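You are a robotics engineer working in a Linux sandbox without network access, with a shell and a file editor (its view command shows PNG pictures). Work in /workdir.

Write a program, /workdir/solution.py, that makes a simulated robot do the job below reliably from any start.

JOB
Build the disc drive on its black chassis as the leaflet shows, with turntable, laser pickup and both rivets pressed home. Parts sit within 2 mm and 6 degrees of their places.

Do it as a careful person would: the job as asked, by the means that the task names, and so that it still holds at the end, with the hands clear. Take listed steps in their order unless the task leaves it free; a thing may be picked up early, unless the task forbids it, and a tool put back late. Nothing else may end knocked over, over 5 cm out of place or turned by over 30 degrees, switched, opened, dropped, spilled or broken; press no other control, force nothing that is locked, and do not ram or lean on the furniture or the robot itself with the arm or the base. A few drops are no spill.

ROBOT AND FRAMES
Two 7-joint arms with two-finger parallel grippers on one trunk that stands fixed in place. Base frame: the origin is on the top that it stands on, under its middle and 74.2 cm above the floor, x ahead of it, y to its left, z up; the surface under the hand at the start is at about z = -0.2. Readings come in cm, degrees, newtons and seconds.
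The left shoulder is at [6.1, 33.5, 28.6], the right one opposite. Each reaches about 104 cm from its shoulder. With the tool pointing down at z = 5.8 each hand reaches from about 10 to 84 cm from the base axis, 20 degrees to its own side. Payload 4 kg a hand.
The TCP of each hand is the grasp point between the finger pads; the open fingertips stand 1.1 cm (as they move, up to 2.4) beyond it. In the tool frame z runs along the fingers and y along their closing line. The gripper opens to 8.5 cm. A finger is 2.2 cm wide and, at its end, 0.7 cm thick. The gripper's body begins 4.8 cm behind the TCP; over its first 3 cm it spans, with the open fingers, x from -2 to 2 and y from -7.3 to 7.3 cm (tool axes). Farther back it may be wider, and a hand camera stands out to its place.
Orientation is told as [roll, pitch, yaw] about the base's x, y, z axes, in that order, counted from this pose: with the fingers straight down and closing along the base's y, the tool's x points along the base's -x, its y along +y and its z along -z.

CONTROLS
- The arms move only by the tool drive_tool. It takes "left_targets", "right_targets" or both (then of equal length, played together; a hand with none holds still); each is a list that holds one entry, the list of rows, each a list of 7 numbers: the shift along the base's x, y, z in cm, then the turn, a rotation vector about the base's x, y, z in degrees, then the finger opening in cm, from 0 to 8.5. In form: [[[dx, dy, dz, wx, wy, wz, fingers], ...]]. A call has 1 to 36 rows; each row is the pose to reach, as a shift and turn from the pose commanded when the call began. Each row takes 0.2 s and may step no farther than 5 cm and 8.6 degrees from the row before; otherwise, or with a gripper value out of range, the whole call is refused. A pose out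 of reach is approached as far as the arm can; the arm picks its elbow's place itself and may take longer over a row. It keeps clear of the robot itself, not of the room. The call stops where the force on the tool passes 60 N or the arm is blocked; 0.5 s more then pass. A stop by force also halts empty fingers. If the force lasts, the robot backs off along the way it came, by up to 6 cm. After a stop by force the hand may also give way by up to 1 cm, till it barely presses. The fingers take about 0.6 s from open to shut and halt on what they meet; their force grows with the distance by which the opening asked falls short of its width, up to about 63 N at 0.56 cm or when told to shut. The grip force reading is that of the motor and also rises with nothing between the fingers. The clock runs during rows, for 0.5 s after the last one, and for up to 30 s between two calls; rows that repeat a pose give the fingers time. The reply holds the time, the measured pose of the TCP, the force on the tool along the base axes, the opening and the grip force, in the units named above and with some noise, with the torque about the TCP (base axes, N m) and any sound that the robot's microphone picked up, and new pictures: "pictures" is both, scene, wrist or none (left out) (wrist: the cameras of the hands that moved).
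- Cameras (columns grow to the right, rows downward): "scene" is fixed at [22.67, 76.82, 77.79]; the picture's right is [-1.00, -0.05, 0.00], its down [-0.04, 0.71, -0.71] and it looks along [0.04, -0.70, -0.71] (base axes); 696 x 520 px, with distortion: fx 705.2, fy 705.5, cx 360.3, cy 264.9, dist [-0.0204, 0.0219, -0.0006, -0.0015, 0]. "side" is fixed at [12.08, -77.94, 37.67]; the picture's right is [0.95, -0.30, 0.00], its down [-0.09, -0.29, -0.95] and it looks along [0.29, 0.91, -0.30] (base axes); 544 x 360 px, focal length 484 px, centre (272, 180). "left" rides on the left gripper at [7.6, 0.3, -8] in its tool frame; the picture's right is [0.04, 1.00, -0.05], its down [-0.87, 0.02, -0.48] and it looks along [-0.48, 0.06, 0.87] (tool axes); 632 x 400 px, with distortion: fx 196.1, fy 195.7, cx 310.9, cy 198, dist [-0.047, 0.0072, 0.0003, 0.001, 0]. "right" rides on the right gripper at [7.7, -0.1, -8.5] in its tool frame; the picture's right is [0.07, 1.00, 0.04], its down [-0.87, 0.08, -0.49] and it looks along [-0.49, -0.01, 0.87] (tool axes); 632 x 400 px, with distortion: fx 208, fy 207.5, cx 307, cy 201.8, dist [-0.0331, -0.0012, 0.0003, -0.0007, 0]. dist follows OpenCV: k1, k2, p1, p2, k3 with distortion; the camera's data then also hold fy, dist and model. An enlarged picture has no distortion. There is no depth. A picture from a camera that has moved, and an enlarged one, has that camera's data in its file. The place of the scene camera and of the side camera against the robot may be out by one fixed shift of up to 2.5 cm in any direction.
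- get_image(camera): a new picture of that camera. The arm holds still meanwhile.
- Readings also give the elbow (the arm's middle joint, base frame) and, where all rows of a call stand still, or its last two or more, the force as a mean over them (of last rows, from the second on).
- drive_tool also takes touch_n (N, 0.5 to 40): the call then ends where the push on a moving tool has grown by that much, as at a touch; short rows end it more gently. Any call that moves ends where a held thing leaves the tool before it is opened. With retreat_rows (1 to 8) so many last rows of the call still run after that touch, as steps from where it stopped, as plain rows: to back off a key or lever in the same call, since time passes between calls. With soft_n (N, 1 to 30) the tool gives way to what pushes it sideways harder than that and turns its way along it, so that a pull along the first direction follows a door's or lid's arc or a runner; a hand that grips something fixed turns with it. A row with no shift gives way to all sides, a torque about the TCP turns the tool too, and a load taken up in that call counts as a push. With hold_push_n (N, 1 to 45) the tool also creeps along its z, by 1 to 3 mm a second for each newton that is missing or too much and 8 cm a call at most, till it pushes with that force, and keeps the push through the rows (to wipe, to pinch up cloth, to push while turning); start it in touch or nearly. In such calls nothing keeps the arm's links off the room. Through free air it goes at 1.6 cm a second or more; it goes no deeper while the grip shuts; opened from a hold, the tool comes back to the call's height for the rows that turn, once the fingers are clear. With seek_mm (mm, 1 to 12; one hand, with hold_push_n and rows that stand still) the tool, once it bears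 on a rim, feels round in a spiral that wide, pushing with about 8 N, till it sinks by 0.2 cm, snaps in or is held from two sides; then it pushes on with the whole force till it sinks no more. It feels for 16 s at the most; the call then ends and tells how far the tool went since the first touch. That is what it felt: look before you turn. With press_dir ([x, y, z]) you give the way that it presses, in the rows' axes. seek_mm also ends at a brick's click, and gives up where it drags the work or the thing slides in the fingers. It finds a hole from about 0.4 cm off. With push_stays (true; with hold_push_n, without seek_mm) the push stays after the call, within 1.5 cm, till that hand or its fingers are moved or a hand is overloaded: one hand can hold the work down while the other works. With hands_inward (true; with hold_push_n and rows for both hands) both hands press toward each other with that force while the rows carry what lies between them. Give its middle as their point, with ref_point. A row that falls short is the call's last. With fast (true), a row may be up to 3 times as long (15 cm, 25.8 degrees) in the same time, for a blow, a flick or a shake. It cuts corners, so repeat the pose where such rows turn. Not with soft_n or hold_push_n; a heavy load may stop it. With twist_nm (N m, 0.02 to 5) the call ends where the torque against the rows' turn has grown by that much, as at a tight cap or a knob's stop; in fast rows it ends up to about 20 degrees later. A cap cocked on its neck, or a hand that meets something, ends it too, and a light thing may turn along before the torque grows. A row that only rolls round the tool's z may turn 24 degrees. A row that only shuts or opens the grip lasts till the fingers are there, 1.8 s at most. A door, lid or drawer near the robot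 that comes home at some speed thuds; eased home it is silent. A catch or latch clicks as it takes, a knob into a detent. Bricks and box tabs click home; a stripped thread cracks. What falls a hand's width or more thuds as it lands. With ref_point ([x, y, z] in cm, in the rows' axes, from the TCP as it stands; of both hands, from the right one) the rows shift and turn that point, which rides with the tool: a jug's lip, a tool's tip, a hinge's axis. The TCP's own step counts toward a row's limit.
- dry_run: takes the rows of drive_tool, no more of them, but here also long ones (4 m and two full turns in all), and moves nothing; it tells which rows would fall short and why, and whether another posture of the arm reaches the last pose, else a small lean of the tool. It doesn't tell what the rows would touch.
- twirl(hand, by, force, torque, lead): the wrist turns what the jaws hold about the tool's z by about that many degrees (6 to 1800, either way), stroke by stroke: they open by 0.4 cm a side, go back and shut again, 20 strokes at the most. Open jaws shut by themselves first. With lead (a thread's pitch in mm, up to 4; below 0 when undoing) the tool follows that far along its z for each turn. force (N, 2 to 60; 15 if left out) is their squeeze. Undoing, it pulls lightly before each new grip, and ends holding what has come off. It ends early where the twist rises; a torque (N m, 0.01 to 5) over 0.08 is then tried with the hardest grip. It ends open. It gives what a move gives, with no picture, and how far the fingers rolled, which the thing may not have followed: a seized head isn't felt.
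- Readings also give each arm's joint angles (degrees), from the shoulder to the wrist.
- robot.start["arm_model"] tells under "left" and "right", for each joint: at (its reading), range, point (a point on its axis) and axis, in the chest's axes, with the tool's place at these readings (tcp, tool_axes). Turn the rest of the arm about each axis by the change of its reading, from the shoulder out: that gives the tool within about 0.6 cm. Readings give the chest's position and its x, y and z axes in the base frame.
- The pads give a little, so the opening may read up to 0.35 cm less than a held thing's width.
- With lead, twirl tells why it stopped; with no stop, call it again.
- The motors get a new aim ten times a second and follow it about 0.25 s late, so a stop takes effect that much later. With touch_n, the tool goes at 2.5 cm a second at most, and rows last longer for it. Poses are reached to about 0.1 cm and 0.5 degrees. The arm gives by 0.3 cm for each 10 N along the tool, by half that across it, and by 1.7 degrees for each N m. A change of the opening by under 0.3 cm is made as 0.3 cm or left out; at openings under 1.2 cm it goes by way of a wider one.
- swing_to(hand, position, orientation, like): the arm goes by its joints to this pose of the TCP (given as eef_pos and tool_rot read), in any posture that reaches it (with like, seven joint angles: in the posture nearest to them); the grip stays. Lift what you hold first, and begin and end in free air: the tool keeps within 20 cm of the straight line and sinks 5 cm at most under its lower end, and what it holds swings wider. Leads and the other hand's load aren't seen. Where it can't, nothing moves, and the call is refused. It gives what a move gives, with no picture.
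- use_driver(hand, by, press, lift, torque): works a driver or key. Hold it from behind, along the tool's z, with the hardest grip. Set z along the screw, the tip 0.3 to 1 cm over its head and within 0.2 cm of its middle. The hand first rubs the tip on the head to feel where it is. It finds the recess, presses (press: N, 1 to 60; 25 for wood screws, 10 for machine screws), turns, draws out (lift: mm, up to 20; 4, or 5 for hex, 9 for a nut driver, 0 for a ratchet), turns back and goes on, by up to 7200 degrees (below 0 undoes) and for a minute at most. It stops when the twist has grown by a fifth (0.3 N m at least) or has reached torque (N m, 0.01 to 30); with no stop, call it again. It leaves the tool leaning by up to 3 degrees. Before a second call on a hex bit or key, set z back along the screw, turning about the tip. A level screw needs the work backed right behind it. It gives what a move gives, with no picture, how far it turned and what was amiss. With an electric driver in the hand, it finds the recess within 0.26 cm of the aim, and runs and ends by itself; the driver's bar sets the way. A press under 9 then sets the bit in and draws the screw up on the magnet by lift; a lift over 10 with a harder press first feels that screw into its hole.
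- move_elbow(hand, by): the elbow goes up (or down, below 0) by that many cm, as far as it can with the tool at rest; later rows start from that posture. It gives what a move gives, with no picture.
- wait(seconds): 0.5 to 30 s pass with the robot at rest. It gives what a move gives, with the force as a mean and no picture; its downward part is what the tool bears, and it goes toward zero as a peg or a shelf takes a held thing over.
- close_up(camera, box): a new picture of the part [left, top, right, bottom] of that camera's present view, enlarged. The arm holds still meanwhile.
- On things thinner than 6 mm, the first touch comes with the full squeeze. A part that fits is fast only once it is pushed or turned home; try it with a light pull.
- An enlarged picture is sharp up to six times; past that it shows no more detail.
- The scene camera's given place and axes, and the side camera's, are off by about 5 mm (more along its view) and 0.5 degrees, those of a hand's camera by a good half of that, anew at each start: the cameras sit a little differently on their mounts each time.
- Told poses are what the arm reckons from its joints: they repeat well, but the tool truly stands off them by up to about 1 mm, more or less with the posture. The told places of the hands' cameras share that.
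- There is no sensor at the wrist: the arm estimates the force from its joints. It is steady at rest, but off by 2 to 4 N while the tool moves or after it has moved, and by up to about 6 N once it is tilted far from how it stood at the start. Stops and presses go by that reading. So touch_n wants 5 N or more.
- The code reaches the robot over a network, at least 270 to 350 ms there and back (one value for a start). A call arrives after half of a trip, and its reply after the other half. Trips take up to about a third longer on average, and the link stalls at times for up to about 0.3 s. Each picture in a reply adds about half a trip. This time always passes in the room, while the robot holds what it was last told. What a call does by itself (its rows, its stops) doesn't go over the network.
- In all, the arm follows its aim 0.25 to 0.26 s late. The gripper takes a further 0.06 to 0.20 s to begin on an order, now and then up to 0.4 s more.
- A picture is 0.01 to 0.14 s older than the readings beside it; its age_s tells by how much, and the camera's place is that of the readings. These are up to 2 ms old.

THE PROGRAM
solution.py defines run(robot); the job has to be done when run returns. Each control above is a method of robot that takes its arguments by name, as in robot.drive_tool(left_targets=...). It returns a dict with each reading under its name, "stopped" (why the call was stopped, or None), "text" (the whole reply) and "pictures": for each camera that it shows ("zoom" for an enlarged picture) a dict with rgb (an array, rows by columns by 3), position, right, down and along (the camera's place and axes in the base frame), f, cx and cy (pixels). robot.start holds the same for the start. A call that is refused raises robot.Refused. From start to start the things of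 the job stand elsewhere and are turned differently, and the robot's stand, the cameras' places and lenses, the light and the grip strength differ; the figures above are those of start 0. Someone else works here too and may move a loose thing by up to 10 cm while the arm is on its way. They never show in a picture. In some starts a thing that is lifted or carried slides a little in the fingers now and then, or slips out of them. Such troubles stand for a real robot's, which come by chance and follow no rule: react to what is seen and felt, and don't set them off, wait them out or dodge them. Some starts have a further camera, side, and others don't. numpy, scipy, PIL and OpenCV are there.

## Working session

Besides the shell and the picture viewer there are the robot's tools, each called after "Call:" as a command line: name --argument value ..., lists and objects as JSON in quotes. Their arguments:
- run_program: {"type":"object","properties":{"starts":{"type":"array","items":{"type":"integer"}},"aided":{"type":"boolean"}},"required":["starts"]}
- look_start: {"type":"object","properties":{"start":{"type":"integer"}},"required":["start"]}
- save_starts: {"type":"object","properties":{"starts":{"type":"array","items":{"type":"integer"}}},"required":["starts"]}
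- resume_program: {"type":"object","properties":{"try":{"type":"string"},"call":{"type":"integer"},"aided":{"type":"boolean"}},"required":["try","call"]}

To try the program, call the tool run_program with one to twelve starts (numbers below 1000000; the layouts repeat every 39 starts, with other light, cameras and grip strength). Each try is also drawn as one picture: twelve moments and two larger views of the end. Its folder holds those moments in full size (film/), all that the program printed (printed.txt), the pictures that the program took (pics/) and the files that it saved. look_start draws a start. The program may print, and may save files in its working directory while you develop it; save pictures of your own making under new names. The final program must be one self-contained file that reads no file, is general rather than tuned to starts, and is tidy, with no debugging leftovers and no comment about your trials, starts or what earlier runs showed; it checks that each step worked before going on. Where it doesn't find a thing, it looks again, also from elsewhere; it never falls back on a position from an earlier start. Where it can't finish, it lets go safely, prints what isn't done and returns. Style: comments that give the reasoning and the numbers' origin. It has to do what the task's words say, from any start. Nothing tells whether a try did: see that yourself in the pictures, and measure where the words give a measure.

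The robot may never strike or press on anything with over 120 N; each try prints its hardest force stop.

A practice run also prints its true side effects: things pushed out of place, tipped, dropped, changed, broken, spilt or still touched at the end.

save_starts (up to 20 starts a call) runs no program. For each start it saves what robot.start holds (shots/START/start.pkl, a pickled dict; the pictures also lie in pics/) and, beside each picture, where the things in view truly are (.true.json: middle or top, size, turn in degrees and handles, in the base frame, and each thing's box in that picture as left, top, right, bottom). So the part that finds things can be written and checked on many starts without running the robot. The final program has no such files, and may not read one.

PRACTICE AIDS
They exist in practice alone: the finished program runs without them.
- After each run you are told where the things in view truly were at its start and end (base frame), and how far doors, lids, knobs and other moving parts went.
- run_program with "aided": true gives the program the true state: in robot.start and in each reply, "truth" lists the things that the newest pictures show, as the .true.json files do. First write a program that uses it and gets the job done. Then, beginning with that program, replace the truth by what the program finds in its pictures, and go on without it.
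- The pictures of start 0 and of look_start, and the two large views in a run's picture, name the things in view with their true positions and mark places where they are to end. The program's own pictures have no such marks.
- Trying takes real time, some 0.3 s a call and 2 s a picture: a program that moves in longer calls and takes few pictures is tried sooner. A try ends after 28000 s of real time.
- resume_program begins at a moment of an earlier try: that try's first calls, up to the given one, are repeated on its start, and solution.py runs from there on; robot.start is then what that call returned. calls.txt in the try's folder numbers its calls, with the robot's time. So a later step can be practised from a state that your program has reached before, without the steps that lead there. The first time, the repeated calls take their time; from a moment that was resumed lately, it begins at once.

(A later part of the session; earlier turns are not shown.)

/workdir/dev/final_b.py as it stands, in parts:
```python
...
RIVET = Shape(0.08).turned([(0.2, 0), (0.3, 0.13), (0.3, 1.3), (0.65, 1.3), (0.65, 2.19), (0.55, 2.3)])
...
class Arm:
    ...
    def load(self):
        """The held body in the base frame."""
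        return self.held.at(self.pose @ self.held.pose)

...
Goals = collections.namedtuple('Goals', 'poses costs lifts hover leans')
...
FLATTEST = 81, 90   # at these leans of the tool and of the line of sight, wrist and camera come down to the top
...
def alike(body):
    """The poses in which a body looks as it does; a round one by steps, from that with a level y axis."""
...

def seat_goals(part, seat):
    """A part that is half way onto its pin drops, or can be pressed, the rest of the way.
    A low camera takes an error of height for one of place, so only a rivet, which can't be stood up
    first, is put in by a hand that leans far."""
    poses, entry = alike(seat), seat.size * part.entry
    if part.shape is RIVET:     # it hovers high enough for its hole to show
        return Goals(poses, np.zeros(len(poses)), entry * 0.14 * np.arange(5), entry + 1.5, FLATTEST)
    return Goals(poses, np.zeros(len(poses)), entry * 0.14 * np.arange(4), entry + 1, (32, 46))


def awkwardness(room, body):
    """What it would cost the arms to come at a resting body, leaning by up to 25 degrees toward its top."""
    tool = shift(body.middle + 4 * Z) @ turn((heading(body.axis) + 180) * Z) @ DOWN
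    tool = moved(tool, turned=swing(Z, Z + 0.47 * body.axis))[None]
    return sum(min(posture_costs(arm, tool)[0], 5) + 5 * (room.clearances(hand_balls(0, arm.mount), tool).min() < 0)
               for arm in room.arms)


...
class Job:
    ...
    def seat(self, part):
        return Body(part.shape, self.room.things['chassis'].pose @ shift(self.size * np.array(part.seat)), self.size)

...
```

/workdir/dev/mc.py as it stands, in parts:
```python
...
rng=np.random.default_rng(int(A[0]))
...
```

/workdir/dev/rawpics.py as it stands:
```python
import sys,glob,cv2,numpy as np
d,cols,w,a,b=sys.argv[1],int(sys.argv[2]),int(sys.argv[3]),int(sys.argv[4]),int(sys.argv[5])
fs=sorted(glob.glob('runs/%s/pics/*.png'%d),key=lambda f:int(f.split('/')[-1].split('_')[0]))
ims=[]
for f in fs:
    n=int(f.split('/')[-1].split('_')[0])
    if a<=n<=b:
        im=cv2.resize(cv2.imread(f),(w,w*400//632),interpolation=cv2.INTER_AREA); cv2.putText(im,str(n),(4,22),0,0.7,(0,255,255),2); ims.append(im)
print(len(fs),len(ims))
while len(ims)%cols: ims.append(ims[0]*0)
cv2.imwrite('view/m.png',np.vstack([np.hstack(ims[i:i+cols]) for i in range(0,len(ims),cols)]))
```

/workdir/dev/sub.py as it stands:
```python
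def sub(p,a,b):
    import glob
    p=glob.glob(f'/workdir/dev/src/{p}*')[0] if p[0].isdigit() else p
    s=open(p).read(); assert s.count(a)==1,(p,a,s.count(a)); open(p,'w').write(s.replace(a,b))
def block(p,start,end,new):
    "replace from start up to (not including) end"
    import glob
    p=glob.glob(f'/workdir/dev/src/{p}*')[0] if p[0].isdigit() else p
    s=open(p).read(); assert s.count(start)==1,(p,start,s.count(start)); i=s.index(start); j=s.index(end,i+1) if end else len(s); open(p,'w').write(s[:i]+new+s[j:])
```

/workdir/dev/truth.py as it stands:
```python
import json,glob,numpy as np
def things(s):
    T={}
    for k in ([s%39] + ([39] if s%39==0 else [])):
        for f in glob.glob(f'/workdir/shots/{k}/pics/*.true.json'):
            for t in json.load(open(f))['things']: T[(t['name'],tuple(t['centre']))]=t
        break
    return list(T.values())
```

View /workdir/view/m.png

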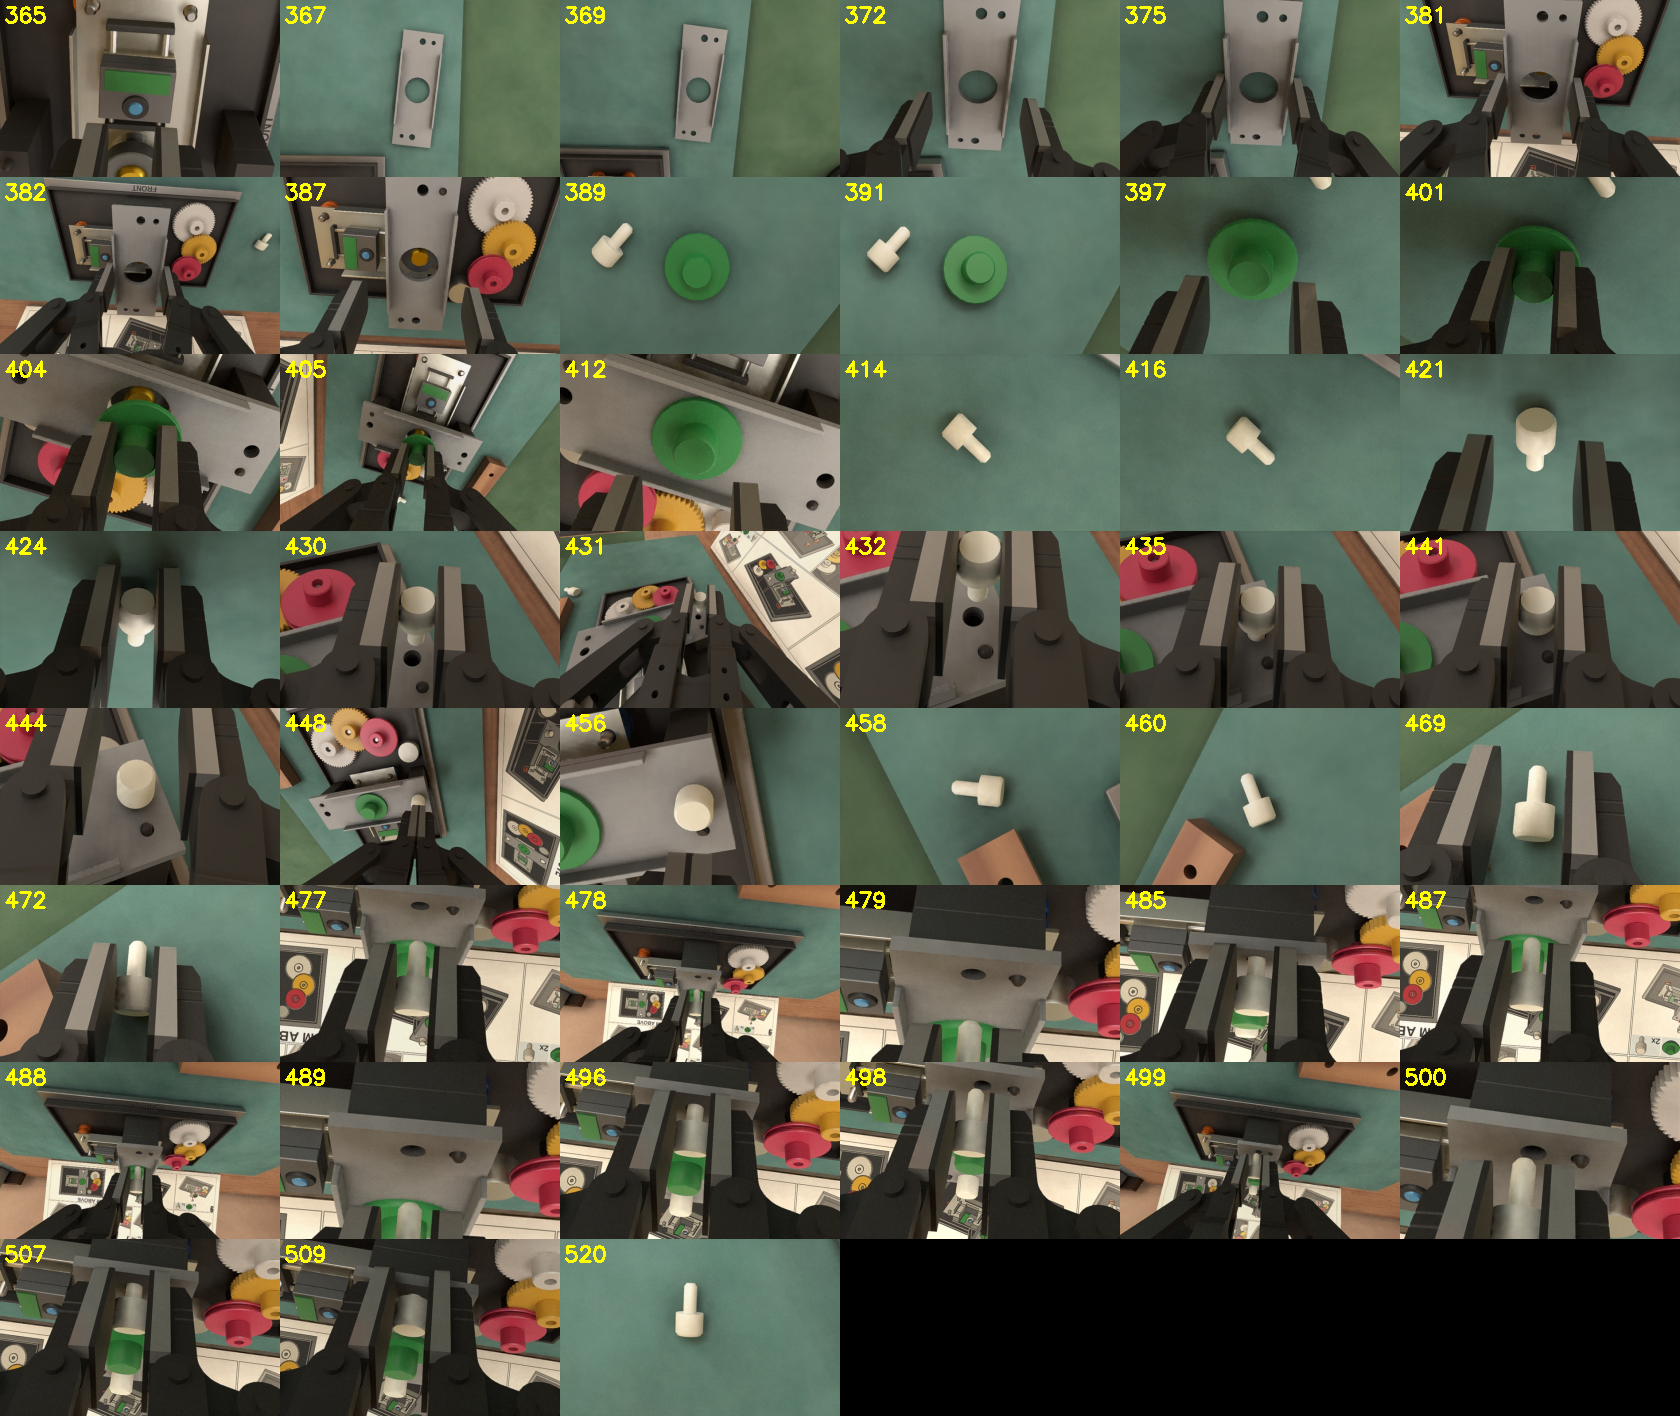

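```bash
cd /workdir && python3 dev/rawpics.py 041_start323 6 280 520 680
```

```text
389 55
```

View /workdir/view/m.png

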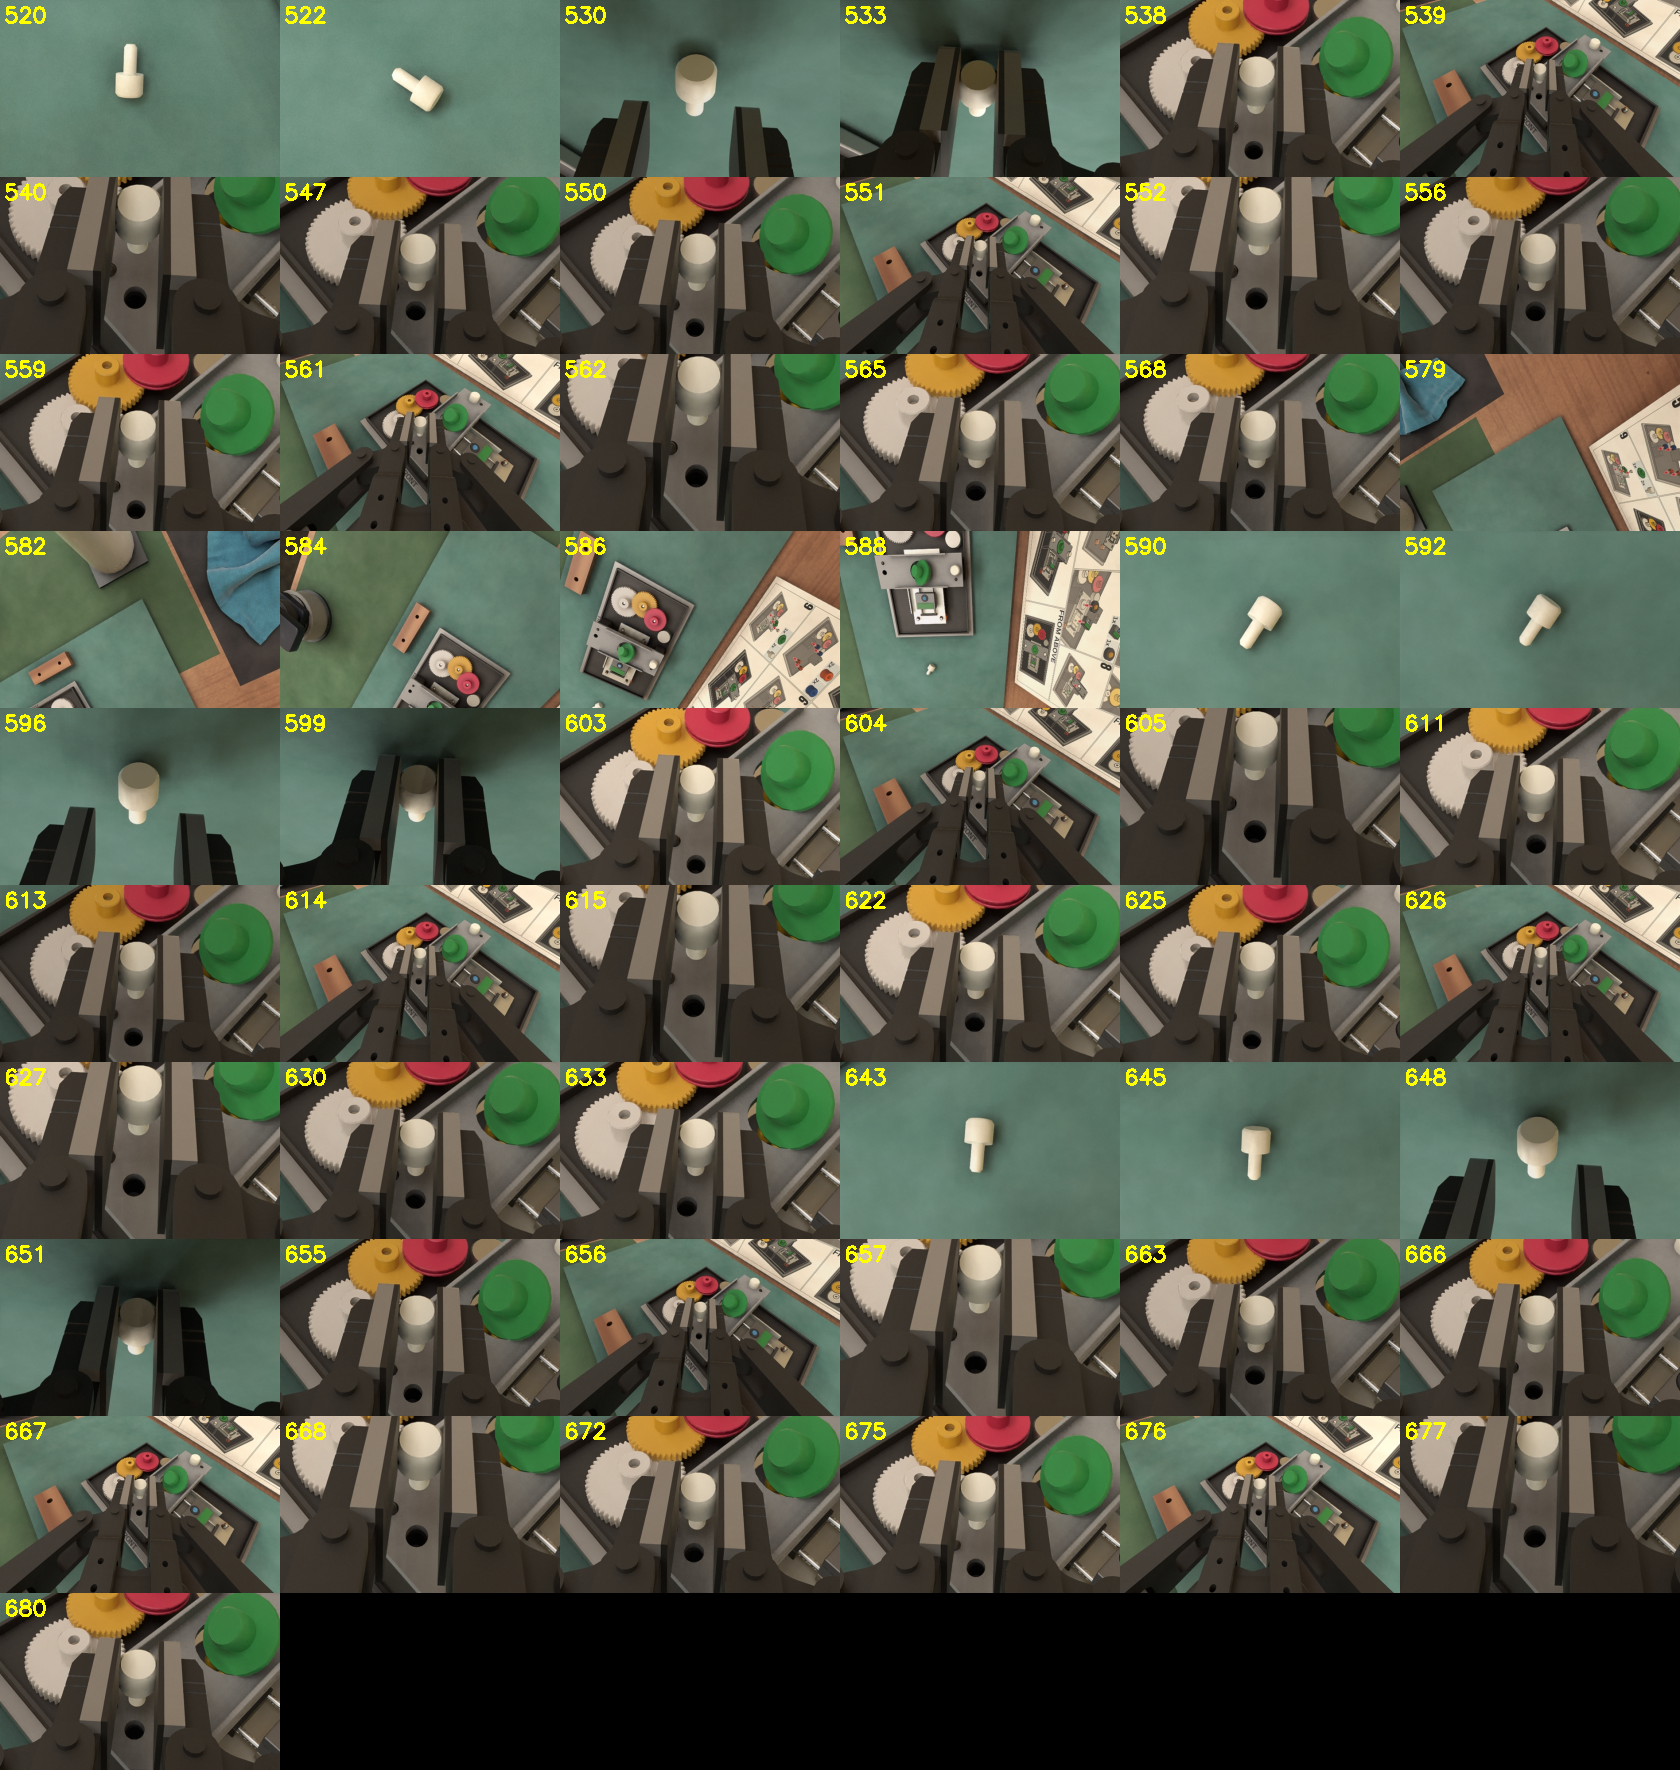

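```bash
cd /workdir && python3 dev/rawpics.py 041_start323 4 460 472 519; python3 - <<'EOF'
import json,glob,numpy as np
for n in (477,478,479,485,487,488,489,496,498,499,500,507,509,538,539,540,547):
    j=json.load(open('/workdir/runs/041_start323/pics/%d_zoom.json'%n)); print(n,j['position'],j['along'],j['f'])
EOF
sed -n 425,480p runs/041_start323/calls.txt | paste -sd'|'
```

```text
389 14
477 [15.97, 4.95, 12.31] [0.8644, 0.0692, -0.498] 874.3
478 [15.97, 4.95, 12.29] [0.8645, 0.0691, -0.4979] 311.9
479 [15.97, 4.95, 12.29] [0.8644, 0.0691, -0.4979] 1174.5
485 [15.95, 4.88, 10.37] [0.8624, 0.0719, -0.5011] 874.3
487 [16.05, 4.94, 12.47] [0.8629, 0.0708, -0.5004] 854.4
488 [16.04, 4.93, 12.44] [0.8629, 0.0707, -0.5004] 314.3
489 [16.04, 4.93, 12.45] [0.8629, 0.0707, -0.5005] 1192.2
496 [17.1, 5.11, 12.69] [0.7503, 0.0423, -0.6598] 794.3
498 [17.17, 5.04, 13.66] [0.7512, 0.0308, -0.6595] 794.3
499 [17.16, 5.04, 13.65] [0.7512, 0.0309, -0.6594] 299.6
500 [17.17, 5.04, 13.65] [0.7512, 0.0309, -0.6594] 1190.0
507 [17.05, 5.18, 12.6] [0.7525, 0.0345, -0.6578] 794.3
509 [16.72, 4.71, 12.13] [0.7609, 0.0558, -0.6465] 794.3
538 [24.35, 0.24, 20.68] [0.4736, 0.5106, -0.7176] 928.8
539 [24.35, 0.24, 20.67] [0.4737, 0.5109, -0.7174] 326.7
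540 [24.35, 0.24, 20.67] [0.4737, 0.5108, -0.7174] 1120.9
547 [24.34, 0.2, 19.26] [0.4737, 0.5137, -0.7154] 928.8
425 804.9 s drive_tool|426 807.5 s move_elbow|427 807.8 s close_up|428 808.6 s close_up|429 809.2 s close_up|430 810.6 s drive_tool|431 811.7 s drive_tool|432 812.7 s drive_tool|433 820.8 s drive_tool|434 821.1 s close_up|435 823.2 s drive_tool|436 823.6 s close_up|437 824.3 s close_up|438 825.0 s close_up|439 826.8 s drive_tool|440 827.9 s drive_tool|441 828.9 s drive_tool|442 830.0 s drive_tool|443 831.0 s drive_tool|444 832.4 s drive_tool|445 832.8 s close_up|446 834.4 s drive_tool|447 834.7 s close_up|448 835.5 s close_up|449 836.1 s close_up|450 837.7 s drive_tool|451 838.8 s drive_tool|452 839.8 s drive_tool|453 840.9 s drive_tool|454 842.0 s drive_tool|455 843.9 s drive_tool|456 844.2 s close_up|457 862.0 s drive_tool|458 862.4 s close_up|459 864.2 s drive_tool|460 866.0 s drive_tool|461 869.5 s drive_tool|462 871.1 s move_elbow|463 872.5 s drive_tool|464 874.4 s drive_tool|465 876.1 s drive_tool|466 877.5 s drive_tool|467 879.7 s drive_tool|468 880.0 s close_up|469 884.2 s drive_tool|470 884.6 s close_up|471 895.9 s drive_tool|472 899.2 s drive_tool|473 902.2 s drive_tool|474 908.1 s drive_tool|475 909.8 s drive_tool|476 911.4 s move_elbow|477 911.7 s close_up|478 915.1 s drive_tool|479 916.4 s drive_tool|480 916.7 s close_up
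```

View /workdir/view/m.png

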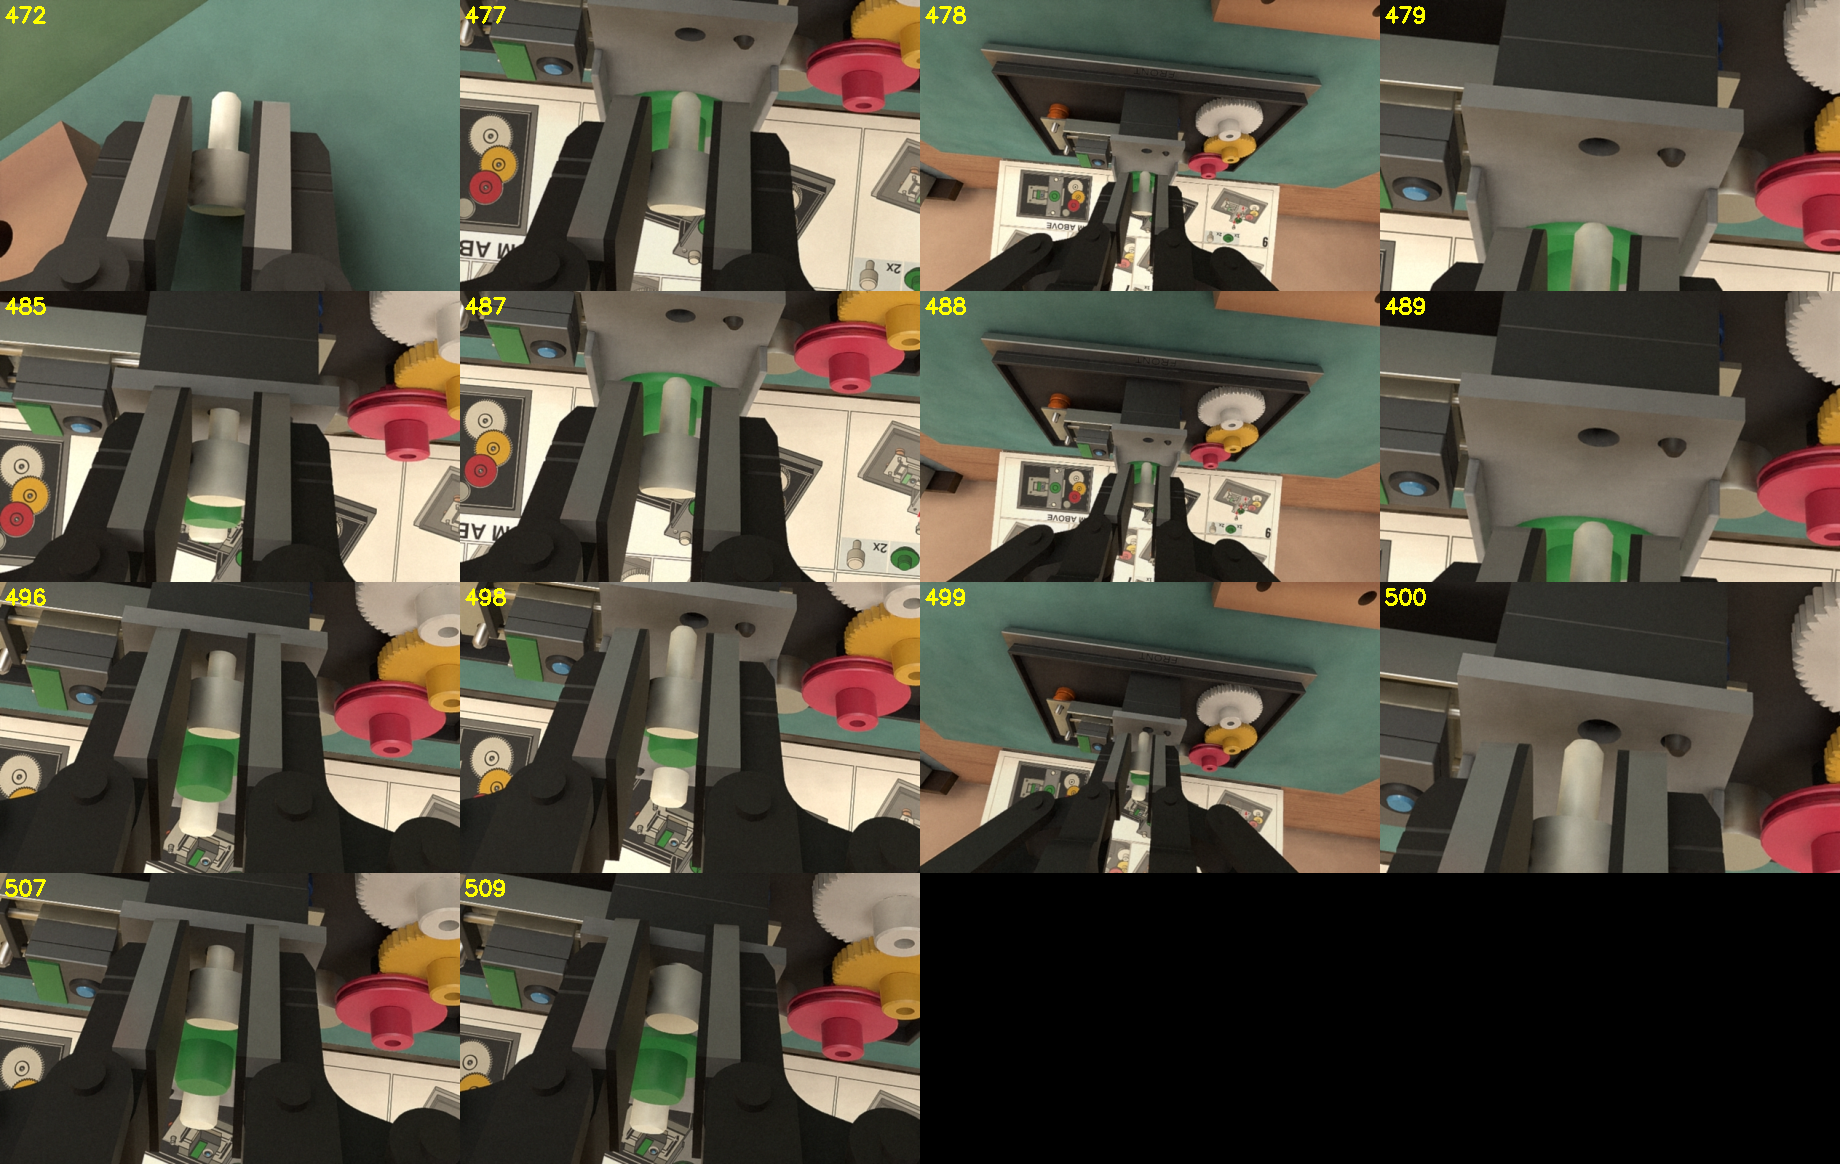

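```bash
cd /workdir
python3 - <<'EOF'
import glob,re,collections
rows=[]
for f in sorted(glob.glob('runs/03[1237]_*/log.txt')):
    cur=None
    for l in open(f):
        if l.startswith('plan False'): cur=dict(run=f[5:17],plan=l.split()[2:],sights=[],match=[]); 
        if l.startswith('hole') and cur is not None:
            if not cur['sights']: rows.append(cur)
            cur['sights'].append(float(l.split()[-1])); cur['match'].append(float(l.split()[1]))
        if l.startswith('TROUBLE') and cur is not None: cur['t']=l[8:50].strip(); cur=None
        if l.startswith('=='): cur=None
b=collections.defaultdict(list)
for r in rows: b[int(r['sights'][0]//10*10)].append(r)
for k in sorted(b): print(k,len(b[k]),'multi',sum(len(r['sights'])>1 for r in b[k]),'trouble',[(r['run'],r['t']) for r in b[k] if 't' in r])
for r in rows:
    if r['sights'][0]>50: print(r)
EOF
cat dev/resume.py; cat dev/plantest.py; cat dev/mc2.py; cat dev/sub.py
```

```text
20 9 multi 0 trouble []
30 23 multi 1 trouble [('033_start229', 'no hand can get its camera there')]
50 1 multi 0 trouble []
60 3 multi 1 trouble []
{'run': '031_start171', 'plan': ['10.33', 'left', '13.06', '12.0', '0'], 'sights': [61.99], 'match': [0.97]}
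{'run': '031_start173', 'plan': ['15.72', 'left', '21.63', '0.0', '0'], 'sights': [63.7], 'match': [0.96]}
{'run': '037_start243', 'plan': ['12.66', 'left', '0.05', '0.0', '0'], 'sights': [56.28], 'match': [0.88]}
{'run': '037_start245', 'plan': ['11.03', 'right', '0.89', '0.0', '0'], 'sights': [67.11, 67.73, 69.52], 'match': [0.96, 0.97, 0.95]}
# resume.py EXPERIMENT.py RUN:call ... : solution.py that restores the room at those moments and calls experiment(job, part)
exec(open('dev/lib.py').read())
import re
S={}
for a in sys.argv[2:]:
    run,call=a.split(':'); call=int(call); L=[z for z in pickle.load(open(f'runs/{run}/log.pkl','rb'))]; txt=open(f'runs/{run}/log.txt',errors='ignore').read()
    clock=[float(l.split()[1]) for l in open(f'runs/{run}/calls.txt') if l.split() and l.split()[0]==str(call)][0]
    B=[z for z in L if z['n']<=call]; ch=[z for z in B if ('refit' in z['tag'] or 'sight_seat' in z['tag'] and len(z['px'][0])>150)][-1]['bodies'][0]
    h=[z for z in B if 'in_hand' in z['tag']][-1]; sides={}; gains={}; side=None
    for l in txt.split('\n'):
        m=re.match(r'  #(\d+) \S+ ([lr]) ',l)
        if m: side=m.group(2); n=int(m.group(1)); 
        if m and n<=call: act=side
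        if l.startswith('lay_out'): gains[side]=eval(l[l.rindex('['):])
    S[clock]=dict(ch=ch[0].tolist(),size=float(ch[1]),held=(inv(h['pose'])@h['bodies'][0][0]).tolist(),part=B[-1]['tag'].split(':')[0],side=act,gains=gains,mounts={z['side'][0]:z['mount'].tolist() for z in L})
os.system('sh dev/build.sh')
open('solution.py','a').write('\n_S=%r\n'%S+open(sys.argv[1]).read()+'''
def _run(robot):
    s=_S[min(_S,key=lambda c:abs(c-robot.start['clock']))]; room=Room(robot)
    for a in room.arms:
        a.mount=np.array(s['mounts'][a.side[0]]); a.gains=np.array(s['gains'][a.side[0]]); a.opening=a.width
    arm=room.arm=room.arms[s['side']=='l']; lay_out(room,Body(CHASSIS,np.array(s['ch']),s['size']))
    room.things['leaflet']=Body(LEAFLET_BULK,behind_board(room)@shift((5,0,0)))
    job=Job(room); part=[p for p in PARTS if p.name==s['part']][0]; _TAG[0]=part.name
    for p in PARTS[:PARTS.index(part)]:
        job.survey.loose.remove(p); room.things[p]=job.seat(p)
        if p.shape is BRIDGE: room.things['chassis']=Body(CHASSIS.joined(room.things.pop(p).shape,p.seat),room.things['chassis'].pose,s['size'])
    if arm.holding: arm.held=Body(part.shape,np.array(s['held']),s['size']); arm.opening=s['size']*1.6-0.12 if part.soft else arm.width-0.4
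    job.picked=part; experiment(job,part)
''')
exec(open('dev/lib.py').read())
def kind(p): return {'damper':'rubber damper','rivet':'push rivet','turntable':'disc turntable'}.get(p.name.split()[-1],p.name)
class Rb: pass
def fake_room(s):
    rb=Rb(); rb.start=pickle.load(open(f'shots/{s}/start.pkl','rb')); room=Room(rb); ch=true_chassis(s); lay_out(room,ch)
    room.things['leaflet']=Body(LEAFLET_BULK,behind_board(room)@shift((5,0,0)))
    for a in room.arms: a.pose=a.command=a.park
    T=things(s)
    for part in PARTS:
        c=[t for t in T if t['name']==kind(part)]
        if not c: continue
        t=c[0]; T.remove(t); b=Body(part.shape,turn(t['yaw']*Z)@turn(t['tilt']*Y),ch.size); b=b.at(moved(b.pose,t['centre']-b.middle))
        lv=min((room.table,ch.pose[2,3]),key=lambda l:abs(l-b.lowest)); room.things[part]=b.at(moved(b.pose,(lv-b.lowest)*Z))
    return room,ch
if __name__=='__main__':
  import re
  for s in map(int,sys.argv[2:]):
    try: room,ch=fake_room(s)
    except IndexError: continue
    o=[]; t0=time.time()
    for part in PARTS:
        seat=Body(part.shape,ch.pose@shift(np.multiply(part.seat,ch.size)),ch.size)
        if part in room.things and re.search(sys.argv[1],part.name):
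            st=part.name.split()[-1][:4]+' '
            for k in range(4):
                b=room.things[part]; p=plan_move(room,part,seat_goals(part,seat))
                if p: room.arm=p.arm; st+='%s c%.0f l%.0f/%.0f s%.0f'%(p.arm.side[0],p.cost,*[angle(q.pose[:3,2],-Z) for q in(p.pick,p.place)],p.arm.slack(p.place.pose)); break
                p=plan_move(room,part,resting_goals(room,part,b))
                if p:
                    b=b.at(p.place.pose@inv(p.pick.pose)@b.pose); st+='S%s '%p.arm.side[0]; room.arm=p.arm
                    if part.shape is not RIVET and min(angle(b.axis,Z),angle(b.axis,-Z))<40: b=b.at(moved(b.pose,turned=swing(b.axis,np.sign(b.axis[2])*Z))); b=b.at(moved(b.pose,(ch.pose[2,3]-b.lowest)*Z))
                    room.things[part]=b; continue
                n=plan_nudge(room,part)
                if not n: st+='NONE at %s'%ch.local(b.middle); break
                st+='N '; room.things[part]=b.at(moved(b.pose,change(*n[2:])[:3]))
            else: st+='FAILED'
            o.append(st)
        room.things[part]=seat
    print(s,ch.pose[:2,3],' | '.join(o),'%.0fs'%(time.time()-t0),flush=True)
# Monte Carlo over start-like poses, incl. off the board / leaning on its edge.  mc2.py FIRST LAST [regex]  (or list:a,b,c)
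import sys; B=sys.argv[1:]; sys.argv=['x','0','0']
exec(open('dev/mc.py').read())
seeds=map(int,B[0].split(',')) if ',' in B[0] else range(int(B[0]),int(B[1]))
for seed in seeds:
    rng=np.random.default_rng(seed); s=int(rng.integers(39))
    try: room,ch=fake_room(s)
    except IndexError: continue
    k=int(rng.choice(14,p=np.array([1,1,1,1,1,1,1,1,2,2,1,1,5,5])/24)); part=PARTS[k]
    seat=lambda p:Body(p.shape,ch.pose@shift(np.multiply(p.seat,ch.size)),ch.size)
    for p in PARTS[:k]: room.things[p]=seat(p)
    board=room.things['board']; lo,hi=BOARD.bounds
    for _ in range(5000):
        xy=rng.uniform((-32,-20),(32,14)); edge=np.r_[lo[:2]-xy,xy-hi[:2]]; e=edge.argmax(); out=edge[e]
        b=Body(part.shape,turn(rng.uniform(0,360)*Z)@turn(90*Y*(part.shape is RIVET or part.soft and rng.random()<.3)),ch.size)
        c=b.world(com(part.shape)); b=b.at(moved(b.pose,ch.world((*xy,0))-(*c[:2],b.lowest)))
        if out>0:
            n=ch.pose[:3,:3]@[(-1,0,0),(0,-1,0),(1,0,0),(0,1,0)][e]; b0=b
            for t in range(0,41):
                b=b0.at(shift(b0.middle)@turn(t*np.cross(Z,n))@shift(-b0.middle)@b0.pose); b=b.at(moved(b.pose,(room.table-b.lowest)*Z))
                if board.distance(b.world(b.shape.points)).min()>-0.01: break
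            else: continue
            if t>25 or t and part.soft: continue
        pts=b.world(b.shape.points); sp=room.space(pts+.15*Z,part).min()
        if sp<0.3 or room.things['stands'].distance(pts).min()<2: continue
        if out>-1 or sp<1.5: break
    room.things[part]=b; st='%d L%d %s at %s base %s gap %.1f '%(seed,s,part.name,xy.round(1),b.middle[:2].round(),sp); t0=time.time()
    for j in range(5):
        b=room.things[part]; st+='t%d '%round(angle(b.axis,Z)); p=plan_move(room,part,seat_goals(part,seat(part)))
        if p: st+='OK c%.0f'%p.cost; break
        p=plan_move(room,part,resting_goals(room,part,b))
        if p:
            b=b.at(p.place.pose@inv(p.pick.pose)@b.pose); st+='S%s(%d c%d w%.1f) '%(p.arm.side[0],round(angle(b.axis,Z)),p.cost,p.width); room.arm=p.arm
            b=settle(b); room.things[part]=b.at(moved(b.pose,(ch.pose[2,3]-b.lowest)*Z)); continue
        q=plan_nudge(room,part)
        if not q:
            nb=[o for o in PARTS[k+1:] if o in room.things and room.things[o].distance(b.middle[None])[0]<4]
            if nb: room.things.pop(nb[0]); st+='CLEAR '; continue
            st+='NONE axis %s'%(b.axis@ch.pose[:3,:3]).round(2); break
        st+='N '; room.things[part]=b.at(moved(b.pose,change(*q[2:])[:3]))
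    else: st+='LOOP'
    print(st,'%.0fs'%(time.time()-t0),flush=True)
def sub(p,a,b):
    import glob
    p=glob.glob(f'/workdir/dev/src/{p}*')[0] if p[0].isdigit() else p
    s=open(p).read(); assert s.count(a)==1,(p,a,s.count(a)); open(p,'w').write(s.replace(a,b))
def block(p,start,end,new):
    "replace from start up to (not including) end"
    import glob
    p=glob.glob(f'/workdir/dev/src/{p}*')[0] if p[0].isdigit() else p
    s=open(p).read(); assert s.count(start)==1,(p,start,s.count(start)); i=s.index(start); j=s.index(end,i+1) if end else len(s); open(p,'w').write(s[:i]+new+s[j:])
```

```bash
cd /workdir && ls runs | cut -c1-3 | uniq -c | paste -sd' '; ls runs/03*/log.txt | wc -l; grep -a -h "^hole" runs/03[1237]_*/log.txt | awk '{print int($NF/5)*5}' | sort -n | uniq -c; grep -a "^hole" runs/03[1237]_*/log.txt | awk '$NF>45' | cut -c1-110; cat dev/mc.py | head -30; grep -a -h "^plan" runs/037_start245/log.txt | tail -5
```

```text
      1 003       1 004       1 005       1 006       1 007       2 008      12 009       3 010       3 011      12 012       1 013       1 014       1 015       3 016       1 017      12 018      12 019       1 020       1 021       1 022       1 023       1 024       1 025       1 026       1 027       1 028       1 029       1 030      12 031      12 032      12 033       1 034       1 035       1 036      12 037       1 038      12 039      12 040      12 041
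53
      1 0
      1 10
      2 15
      6 20
     34 25
     44 30
      2 45
      3 50
      2 55
      3 60
      3 65
runs/031_start171/log.txt:hole 0.97 37.49 [0.01, -0.01, -0.0] 61.99
runs/031_start173/log.txt:hole 0.96 31.19 [-0.01, -0.0, -0.01] 63.7
runs/031_start177/log.txt:hole 0.97 39.77 [-0.01, 0.01, -0.01] 52.51
runs/032_start192/log.txt:hole 0.98 35.01 [0.04, -0.01, -0.05] 51.84
runs/033_start195/log.txt:hole 0.97 37.85 [-0.01, 0.02, -0.01] 58.82
runs/033_start229/log.txt:hole 0.99 36.01 [0.02, -0.0, -0.01] 60.86
runs/033_start229/log.txt:hole 0.97 37.23 [0.0, -0.02, 0.01] 49.53
runs/033_start229/log.txt:hole 0.97 36.44 [-0.0, 0.0, -0.0] 50.11
runs/033_start229/log.txt:hole 0.97 34.85 [-0.0, 0.01, -0.0] 48.54
runs/037_start243/log.txt:hole 0.88 29.44 [0.0, -0.02, -0.0] 56.28
runs/037_start245/log.txt:hole 0.96 27.55 [-0.0, 0.01, -0.01] 67.11
runs/037_start245/log.txt:hole 0.97 26.09 [0.0, 0.0, 0.0] 67.73
runs/037_start245/log.txt:hole 0.95 20.59 [-0.0, 0.01, -0.01] 69.52
# Monte Carlo: a part falls anywhere in a stable pose; can the planner get it to its seat?   mc.py SEED N [regex]
import sys; A=sys.argv[1:]; sys.argv=['x','']
exec(open('dev/plantest.py').read())
from scipy.spatial import ConvexHull
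import re
def com(sh):
    lo,hi=sh.bounds; p=lo+np.random.default_rng(0).random((40000,3))*(hi-lo); c=p[sh.distance(p)<0].mean(0)
    return c*(0,0,1) if sh.round else c
def settle(b):
    "rolls down the support function"
    V=np.concatenate(b.shape.pieces)-com(b.shape); d=-b.pose[2,:3].copy(); h=lambda d:(V@d.T).max(0); d0=d.copy()
    for st in (.06,.02,.004):
        for _ in range(300):
            u=unit(np.cross(d,(.3,.5,.81))); v=np.cross(d,u); C=unit(d+st*circle(48)@np.array([u,v])); i=h(C).argmin()
            if h(C)[i]>=h(d)-1e-5: break
            d=C[i]
    return b.at(shift(b.middle)@turn(swing(b.pose[:3,:3]@d,-Z))@shift(-b.middle)@b.pose)
rng=np.random.default_rng(int(A[0]))
for n in range(int(A[1])):
    s=int(rng.integers(39))
    try: room,ch=fake_room(s)
    except IndexError: continue
    C=[i for i,p in enumerate(PARTS) if re.search(A[2] if len(A)>2 else '',p.name)]; k=C[rng.integers(len(C))]; part=PARTS[k]
    seat=lambda p:Body(p.shape,ch.pose@shift(np.multiply(p.seat,ch.size)),ch.size)
    for p in PARTS[:k]: room.things[p]=seat(p)
    T=np.eye(4); T[:3,:3]=Rotation.random(random_state=rng).as_matrix(); b=settle(Body(part.shape,T,ch.size))
    for _ in range(500):
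        xy=rng.uniform((-24,-13),(24,9)); inside=(abs(xy)<(10,6)).all()
        b=b.at(moved(b.pose,ch.world((*xy,FLOOR*inside))-(*b.middle[:2],b.lowest)))
        if room.space(b.world(b.shape.points)+.15*Z,part).min()>0.05: break
plan True 4.32 left 0.0 0.16 0.0
plan True 5.73 right 0.0 0.18 0.0
plan True 22.83 left 16.8 78.02 0.73
plan False 11.03 right 0.89 0.0 0
plan True 21.33 right 46.76 42.02 0.73
```

```bash
cd /workdir && python3 - <<'EOF'
exec(open('dev/sub.py').read())
block('80','def seat_goals','def awkwardness','''def seat_goals(part, seat):
    """A part that is half way onto its pin drops, or can be pressed, the rest of the way.

    Only a rivet, which can't be stood up first, is put in by a hand that leans far. Even then the camera
    has to be on the high side: a low one can't tell how far off the part is, nor how it tilts.
    """
    poses, entry, glance = alike(seat), seat.size * part.entry, 46
    if part.shape is RIVET:     # it hovers high enough for its hole to show
        return Goals(poses, np.zeros(len(poses)), entry * 0.14 * np.arange(5), entry + 1.5, (FLATTEST[0], glance))
    return Goals(poses, np.zeros(len(poses)), entry * 0.14 * np.arange(4), entry + 1, (32, glance))


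''')
s=open('dev/mc2.py').read().replace("k=int(rng.choice(14,p=np.array([1,1,1,1,1,1,1,1,2,2,1,1,5,5])/24))","k=12+seed%2").replace("s=int(rng.integers(39))","s=(seed//2)%39").replace("if out>-1 or sp<1.5: break","if out>-1 or sp<1.5 or seed%3: break")
open('dev/mc3.py','w').write(s)
EOF
head -c 600 dev/lib.py; export OMP_NUM_THREADS=1; (timeout 560 python3 dev/mc3.py 0 40 > /tmp/a.txt 2>&1 &  timeout 560 python3 dev/mc3.py 40 78 > /tmp/b.txt 2>&1; wait); cat /tmp/a.txt /tmp/b.txt | sed 's/ rivet at//; s/base.*gap [0-9.]*//' | cut -c1-150
```

```text
# dev loader: everything from src + helpers
import glob,pickle,sys,os,time,json
for _f in sorted(glob.glob('/workdir/dev/src/*.py')): exec(compile(open(_f).read(),_f,'exec'))
np.set_printoptions(precision=2,suppress=True,linewidth=170)
sys.path.insert(0,'/workdir/dev')
from truth import things
def cam_of(z):
    T=np.eye(4); U,_,V=np.linalg.svd(np.c_[z['right'],z['down'],z['along']]); T[:3,:3]=U@V; T[:3,3]=z['position']; return T
def pic_of(z): return Picture(z['rgb'],cam_of(z),z['f'],(z['cx']-0.5,z['cy']-0.5))
def draw(p,bodies,k=1,label='',crop=None):
    im=cv2.resize(np.ascontiguousarray(pTraceback (most recent call last):
  File "/workdir/dev/mc3.py", line 3, in <module>
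    exec(open('dev/mc.py').read())
    ~~~~^^^^^^^^^^^^^^^^^^^^^^^^^^
  File "<string>", line 3, in <module>
  File "<string>", line 1, in <module>
  File "<string>", line 28, in <module>
FileNotFoundError: [Errno 2] No such file or directory: '/workdir/view/m.png'
40 L20 rear [14.7  3.6]  t90 OK c23 5s
41 L20 front [20.9  8.9]  t90 OK c25 6s
42 L21 rear [ 12.6 -16.8]  t90 Sl(90 c12 w1.4) t90 OK c21 14s
43 L21 front [  9.7 -18.5]  t90 OK c22 4s
44 L22 rear [-24.2 -11.2]  t90 OK c24 3s
45 L22 front [  8.3 -18.4]  t90 OK c24 5s
46 L23 rear [ 7.8 11.8]  t90 Sr(90 c8 w1.2) t90 OK c28 7s
47 L23 front [15.5  5.6]  t90 OK c24 5s
48 L24 rear [ 28.9 -17.5]  t90 Sl(90 c16 w1.2) t90 OK c23 14s
49 L24 front [-24.9  10.3]  t90 OK c25 5s
50 L25 rear [18.4  8.3]  t90 OK c24 4s
51 L25 front [28.3 -9.6]  t90 OK c26 4s
52 L26 rear [-31.6  -1.3]  t90 OK c21 4s
53 L26 front [-31.3   4.4]  t90 Sr(90 c8 w1.3) t90 OK c24 6s
54 L27 rear [  5.  -17.1]  t106 Sl(90 c12 w1.2) t90 OK c22 9s
55 L27 front [21.3  9.6]  t90 OK c27 6s
56 L28 rear [ 14.5 -19.4]  t90 OK c23 4s
57 L28 front [28.7 12.7]  t90 OK c22 5s
58 L29 rear [-12.2   9.9]  t90 OK c21 3s
59 L29 front [-31.6  13.1]  t90 Sr(90 c7 w1.3) t90 OK c22 6s
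60 L30 rear [-11.2 -19.1]  t90 OK c23 6s
61 L30 front [13.4 -5.3]  t90 OK c21 4s
62 L31 rear [-13.6   3.6]  t90 OK c21 4s
63 L31 front [ 3.8 13.7]  t90 Sr(90 c11 w2.4) t90 OK c25 9s
64 L32 rear [28.4 -2.2]  t90 OK c22 3s
65 L32 front [-29.   -2.4]  t90 OK c31 2s
66 L33 rear [16.4 12.8]  t90 OK c21 2s
67 L33 front [-13.    0.3]  t90 Sr(90 c11 w1.2) t90 OK c24 9s
68 L34 rear [-1.   8.8]  t90 Sr(90 c13 w2.3) t90 OK c22 13s
69 L34 front [ 15.  -17.7]  t90 Sr(90 c13 w1.3) t90 OK c25 9s
70 L35 rear [29.8  5.2]  t90 Sr(90 c17 w2.2) t90 OK c21 17s
71 L35 front [-15.8  -2.1]  t90 Sr(90 c8 w1.3) t90 OK c25 19s
72 L36 rear [  4.7 -18.2]  t90 Sl(90 c11 w1.3) t90 OK c24 11s
73 L36 front [-0.5 -9.7]  t90 Sl(90 c12 w2.3) t90 OK c22 12s
74 L37 rear [25.2 -2.3]  t90 OK c22 2s
75 L37 front [-31.2  -5.9]  t90 OK c23 3s
76 L38 rear [19.6 13.5]  t90 OK c23 3s
77 L38 front [18.3 -1.3]  t90 OK c22 4s
```

```bash
cd /workdir && export OMP_NUM_THREADS=1; (timeout 560 python3 dev/mc3.py 0 40 > /tmp/a.txt 2>&1 & sleep 3; timeout 550 python3 dev/mc3.py 78 130 > /tmp/b.txt 2>&1; wait); cat /tmp/a.txt /tmp/b.txt | wc -l; cat /tmp/a.txt /tmp/b.txt | grep -v -E "gap [0-9.]+ t[0-9]+ (S.\([^)]*\) t[0-9]+ )?OK" | cut -c1-220; ls runs/009_start39/pics | paste -sd' ' | cut -c1-600
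```

```text
84
81 L1 front rivet at [ -2.2 -16.7] base [18. -6.] gap 1.7 t90 N t90 N t90 N t90 N t90 N LOOP 176s
99 L10 front rivet at [30.2  0.9] base [ 40. -44.] gap 13.0 t90 N t90 Sr(90 c13 w2.3) t90 OK c23 31s
000_left.json 000_left.png 000_right.json 000_right.png 000_scene.json 000_scene.png 000_side.json 000_side.png 002_zoom.json 002_zoom.png 004_zoom.json 004_zoom.png 007_zoom.json 007_zoom.png 009_zoom.json 009_zoom.png 013_zoom.json 013_zoom.png 016_zoom.json 016_zoom.png 018_zoom.json 018_zoom.png 022_zoom.json 022_zoom.png 025_zoom.json 025_zoom.png 027_zoom.json 027_zoom.png 029_zoom.json 029_zoom.png 032_zoom.json 032_zoom.png 034_zoom.json 034_zoom.png 037_zoom.json 037_zoom.png 042_zoom.json 042_zoom.png 046_zoom.json 046_zoom.png 049_zoom.json 049_zoom.png 051_zoom.json 051_zoom.png 05
```

```bash
cd /workdir && python3 dev/rawpics.py 009_start39 5 380 0 999
```

```text
24 24
```

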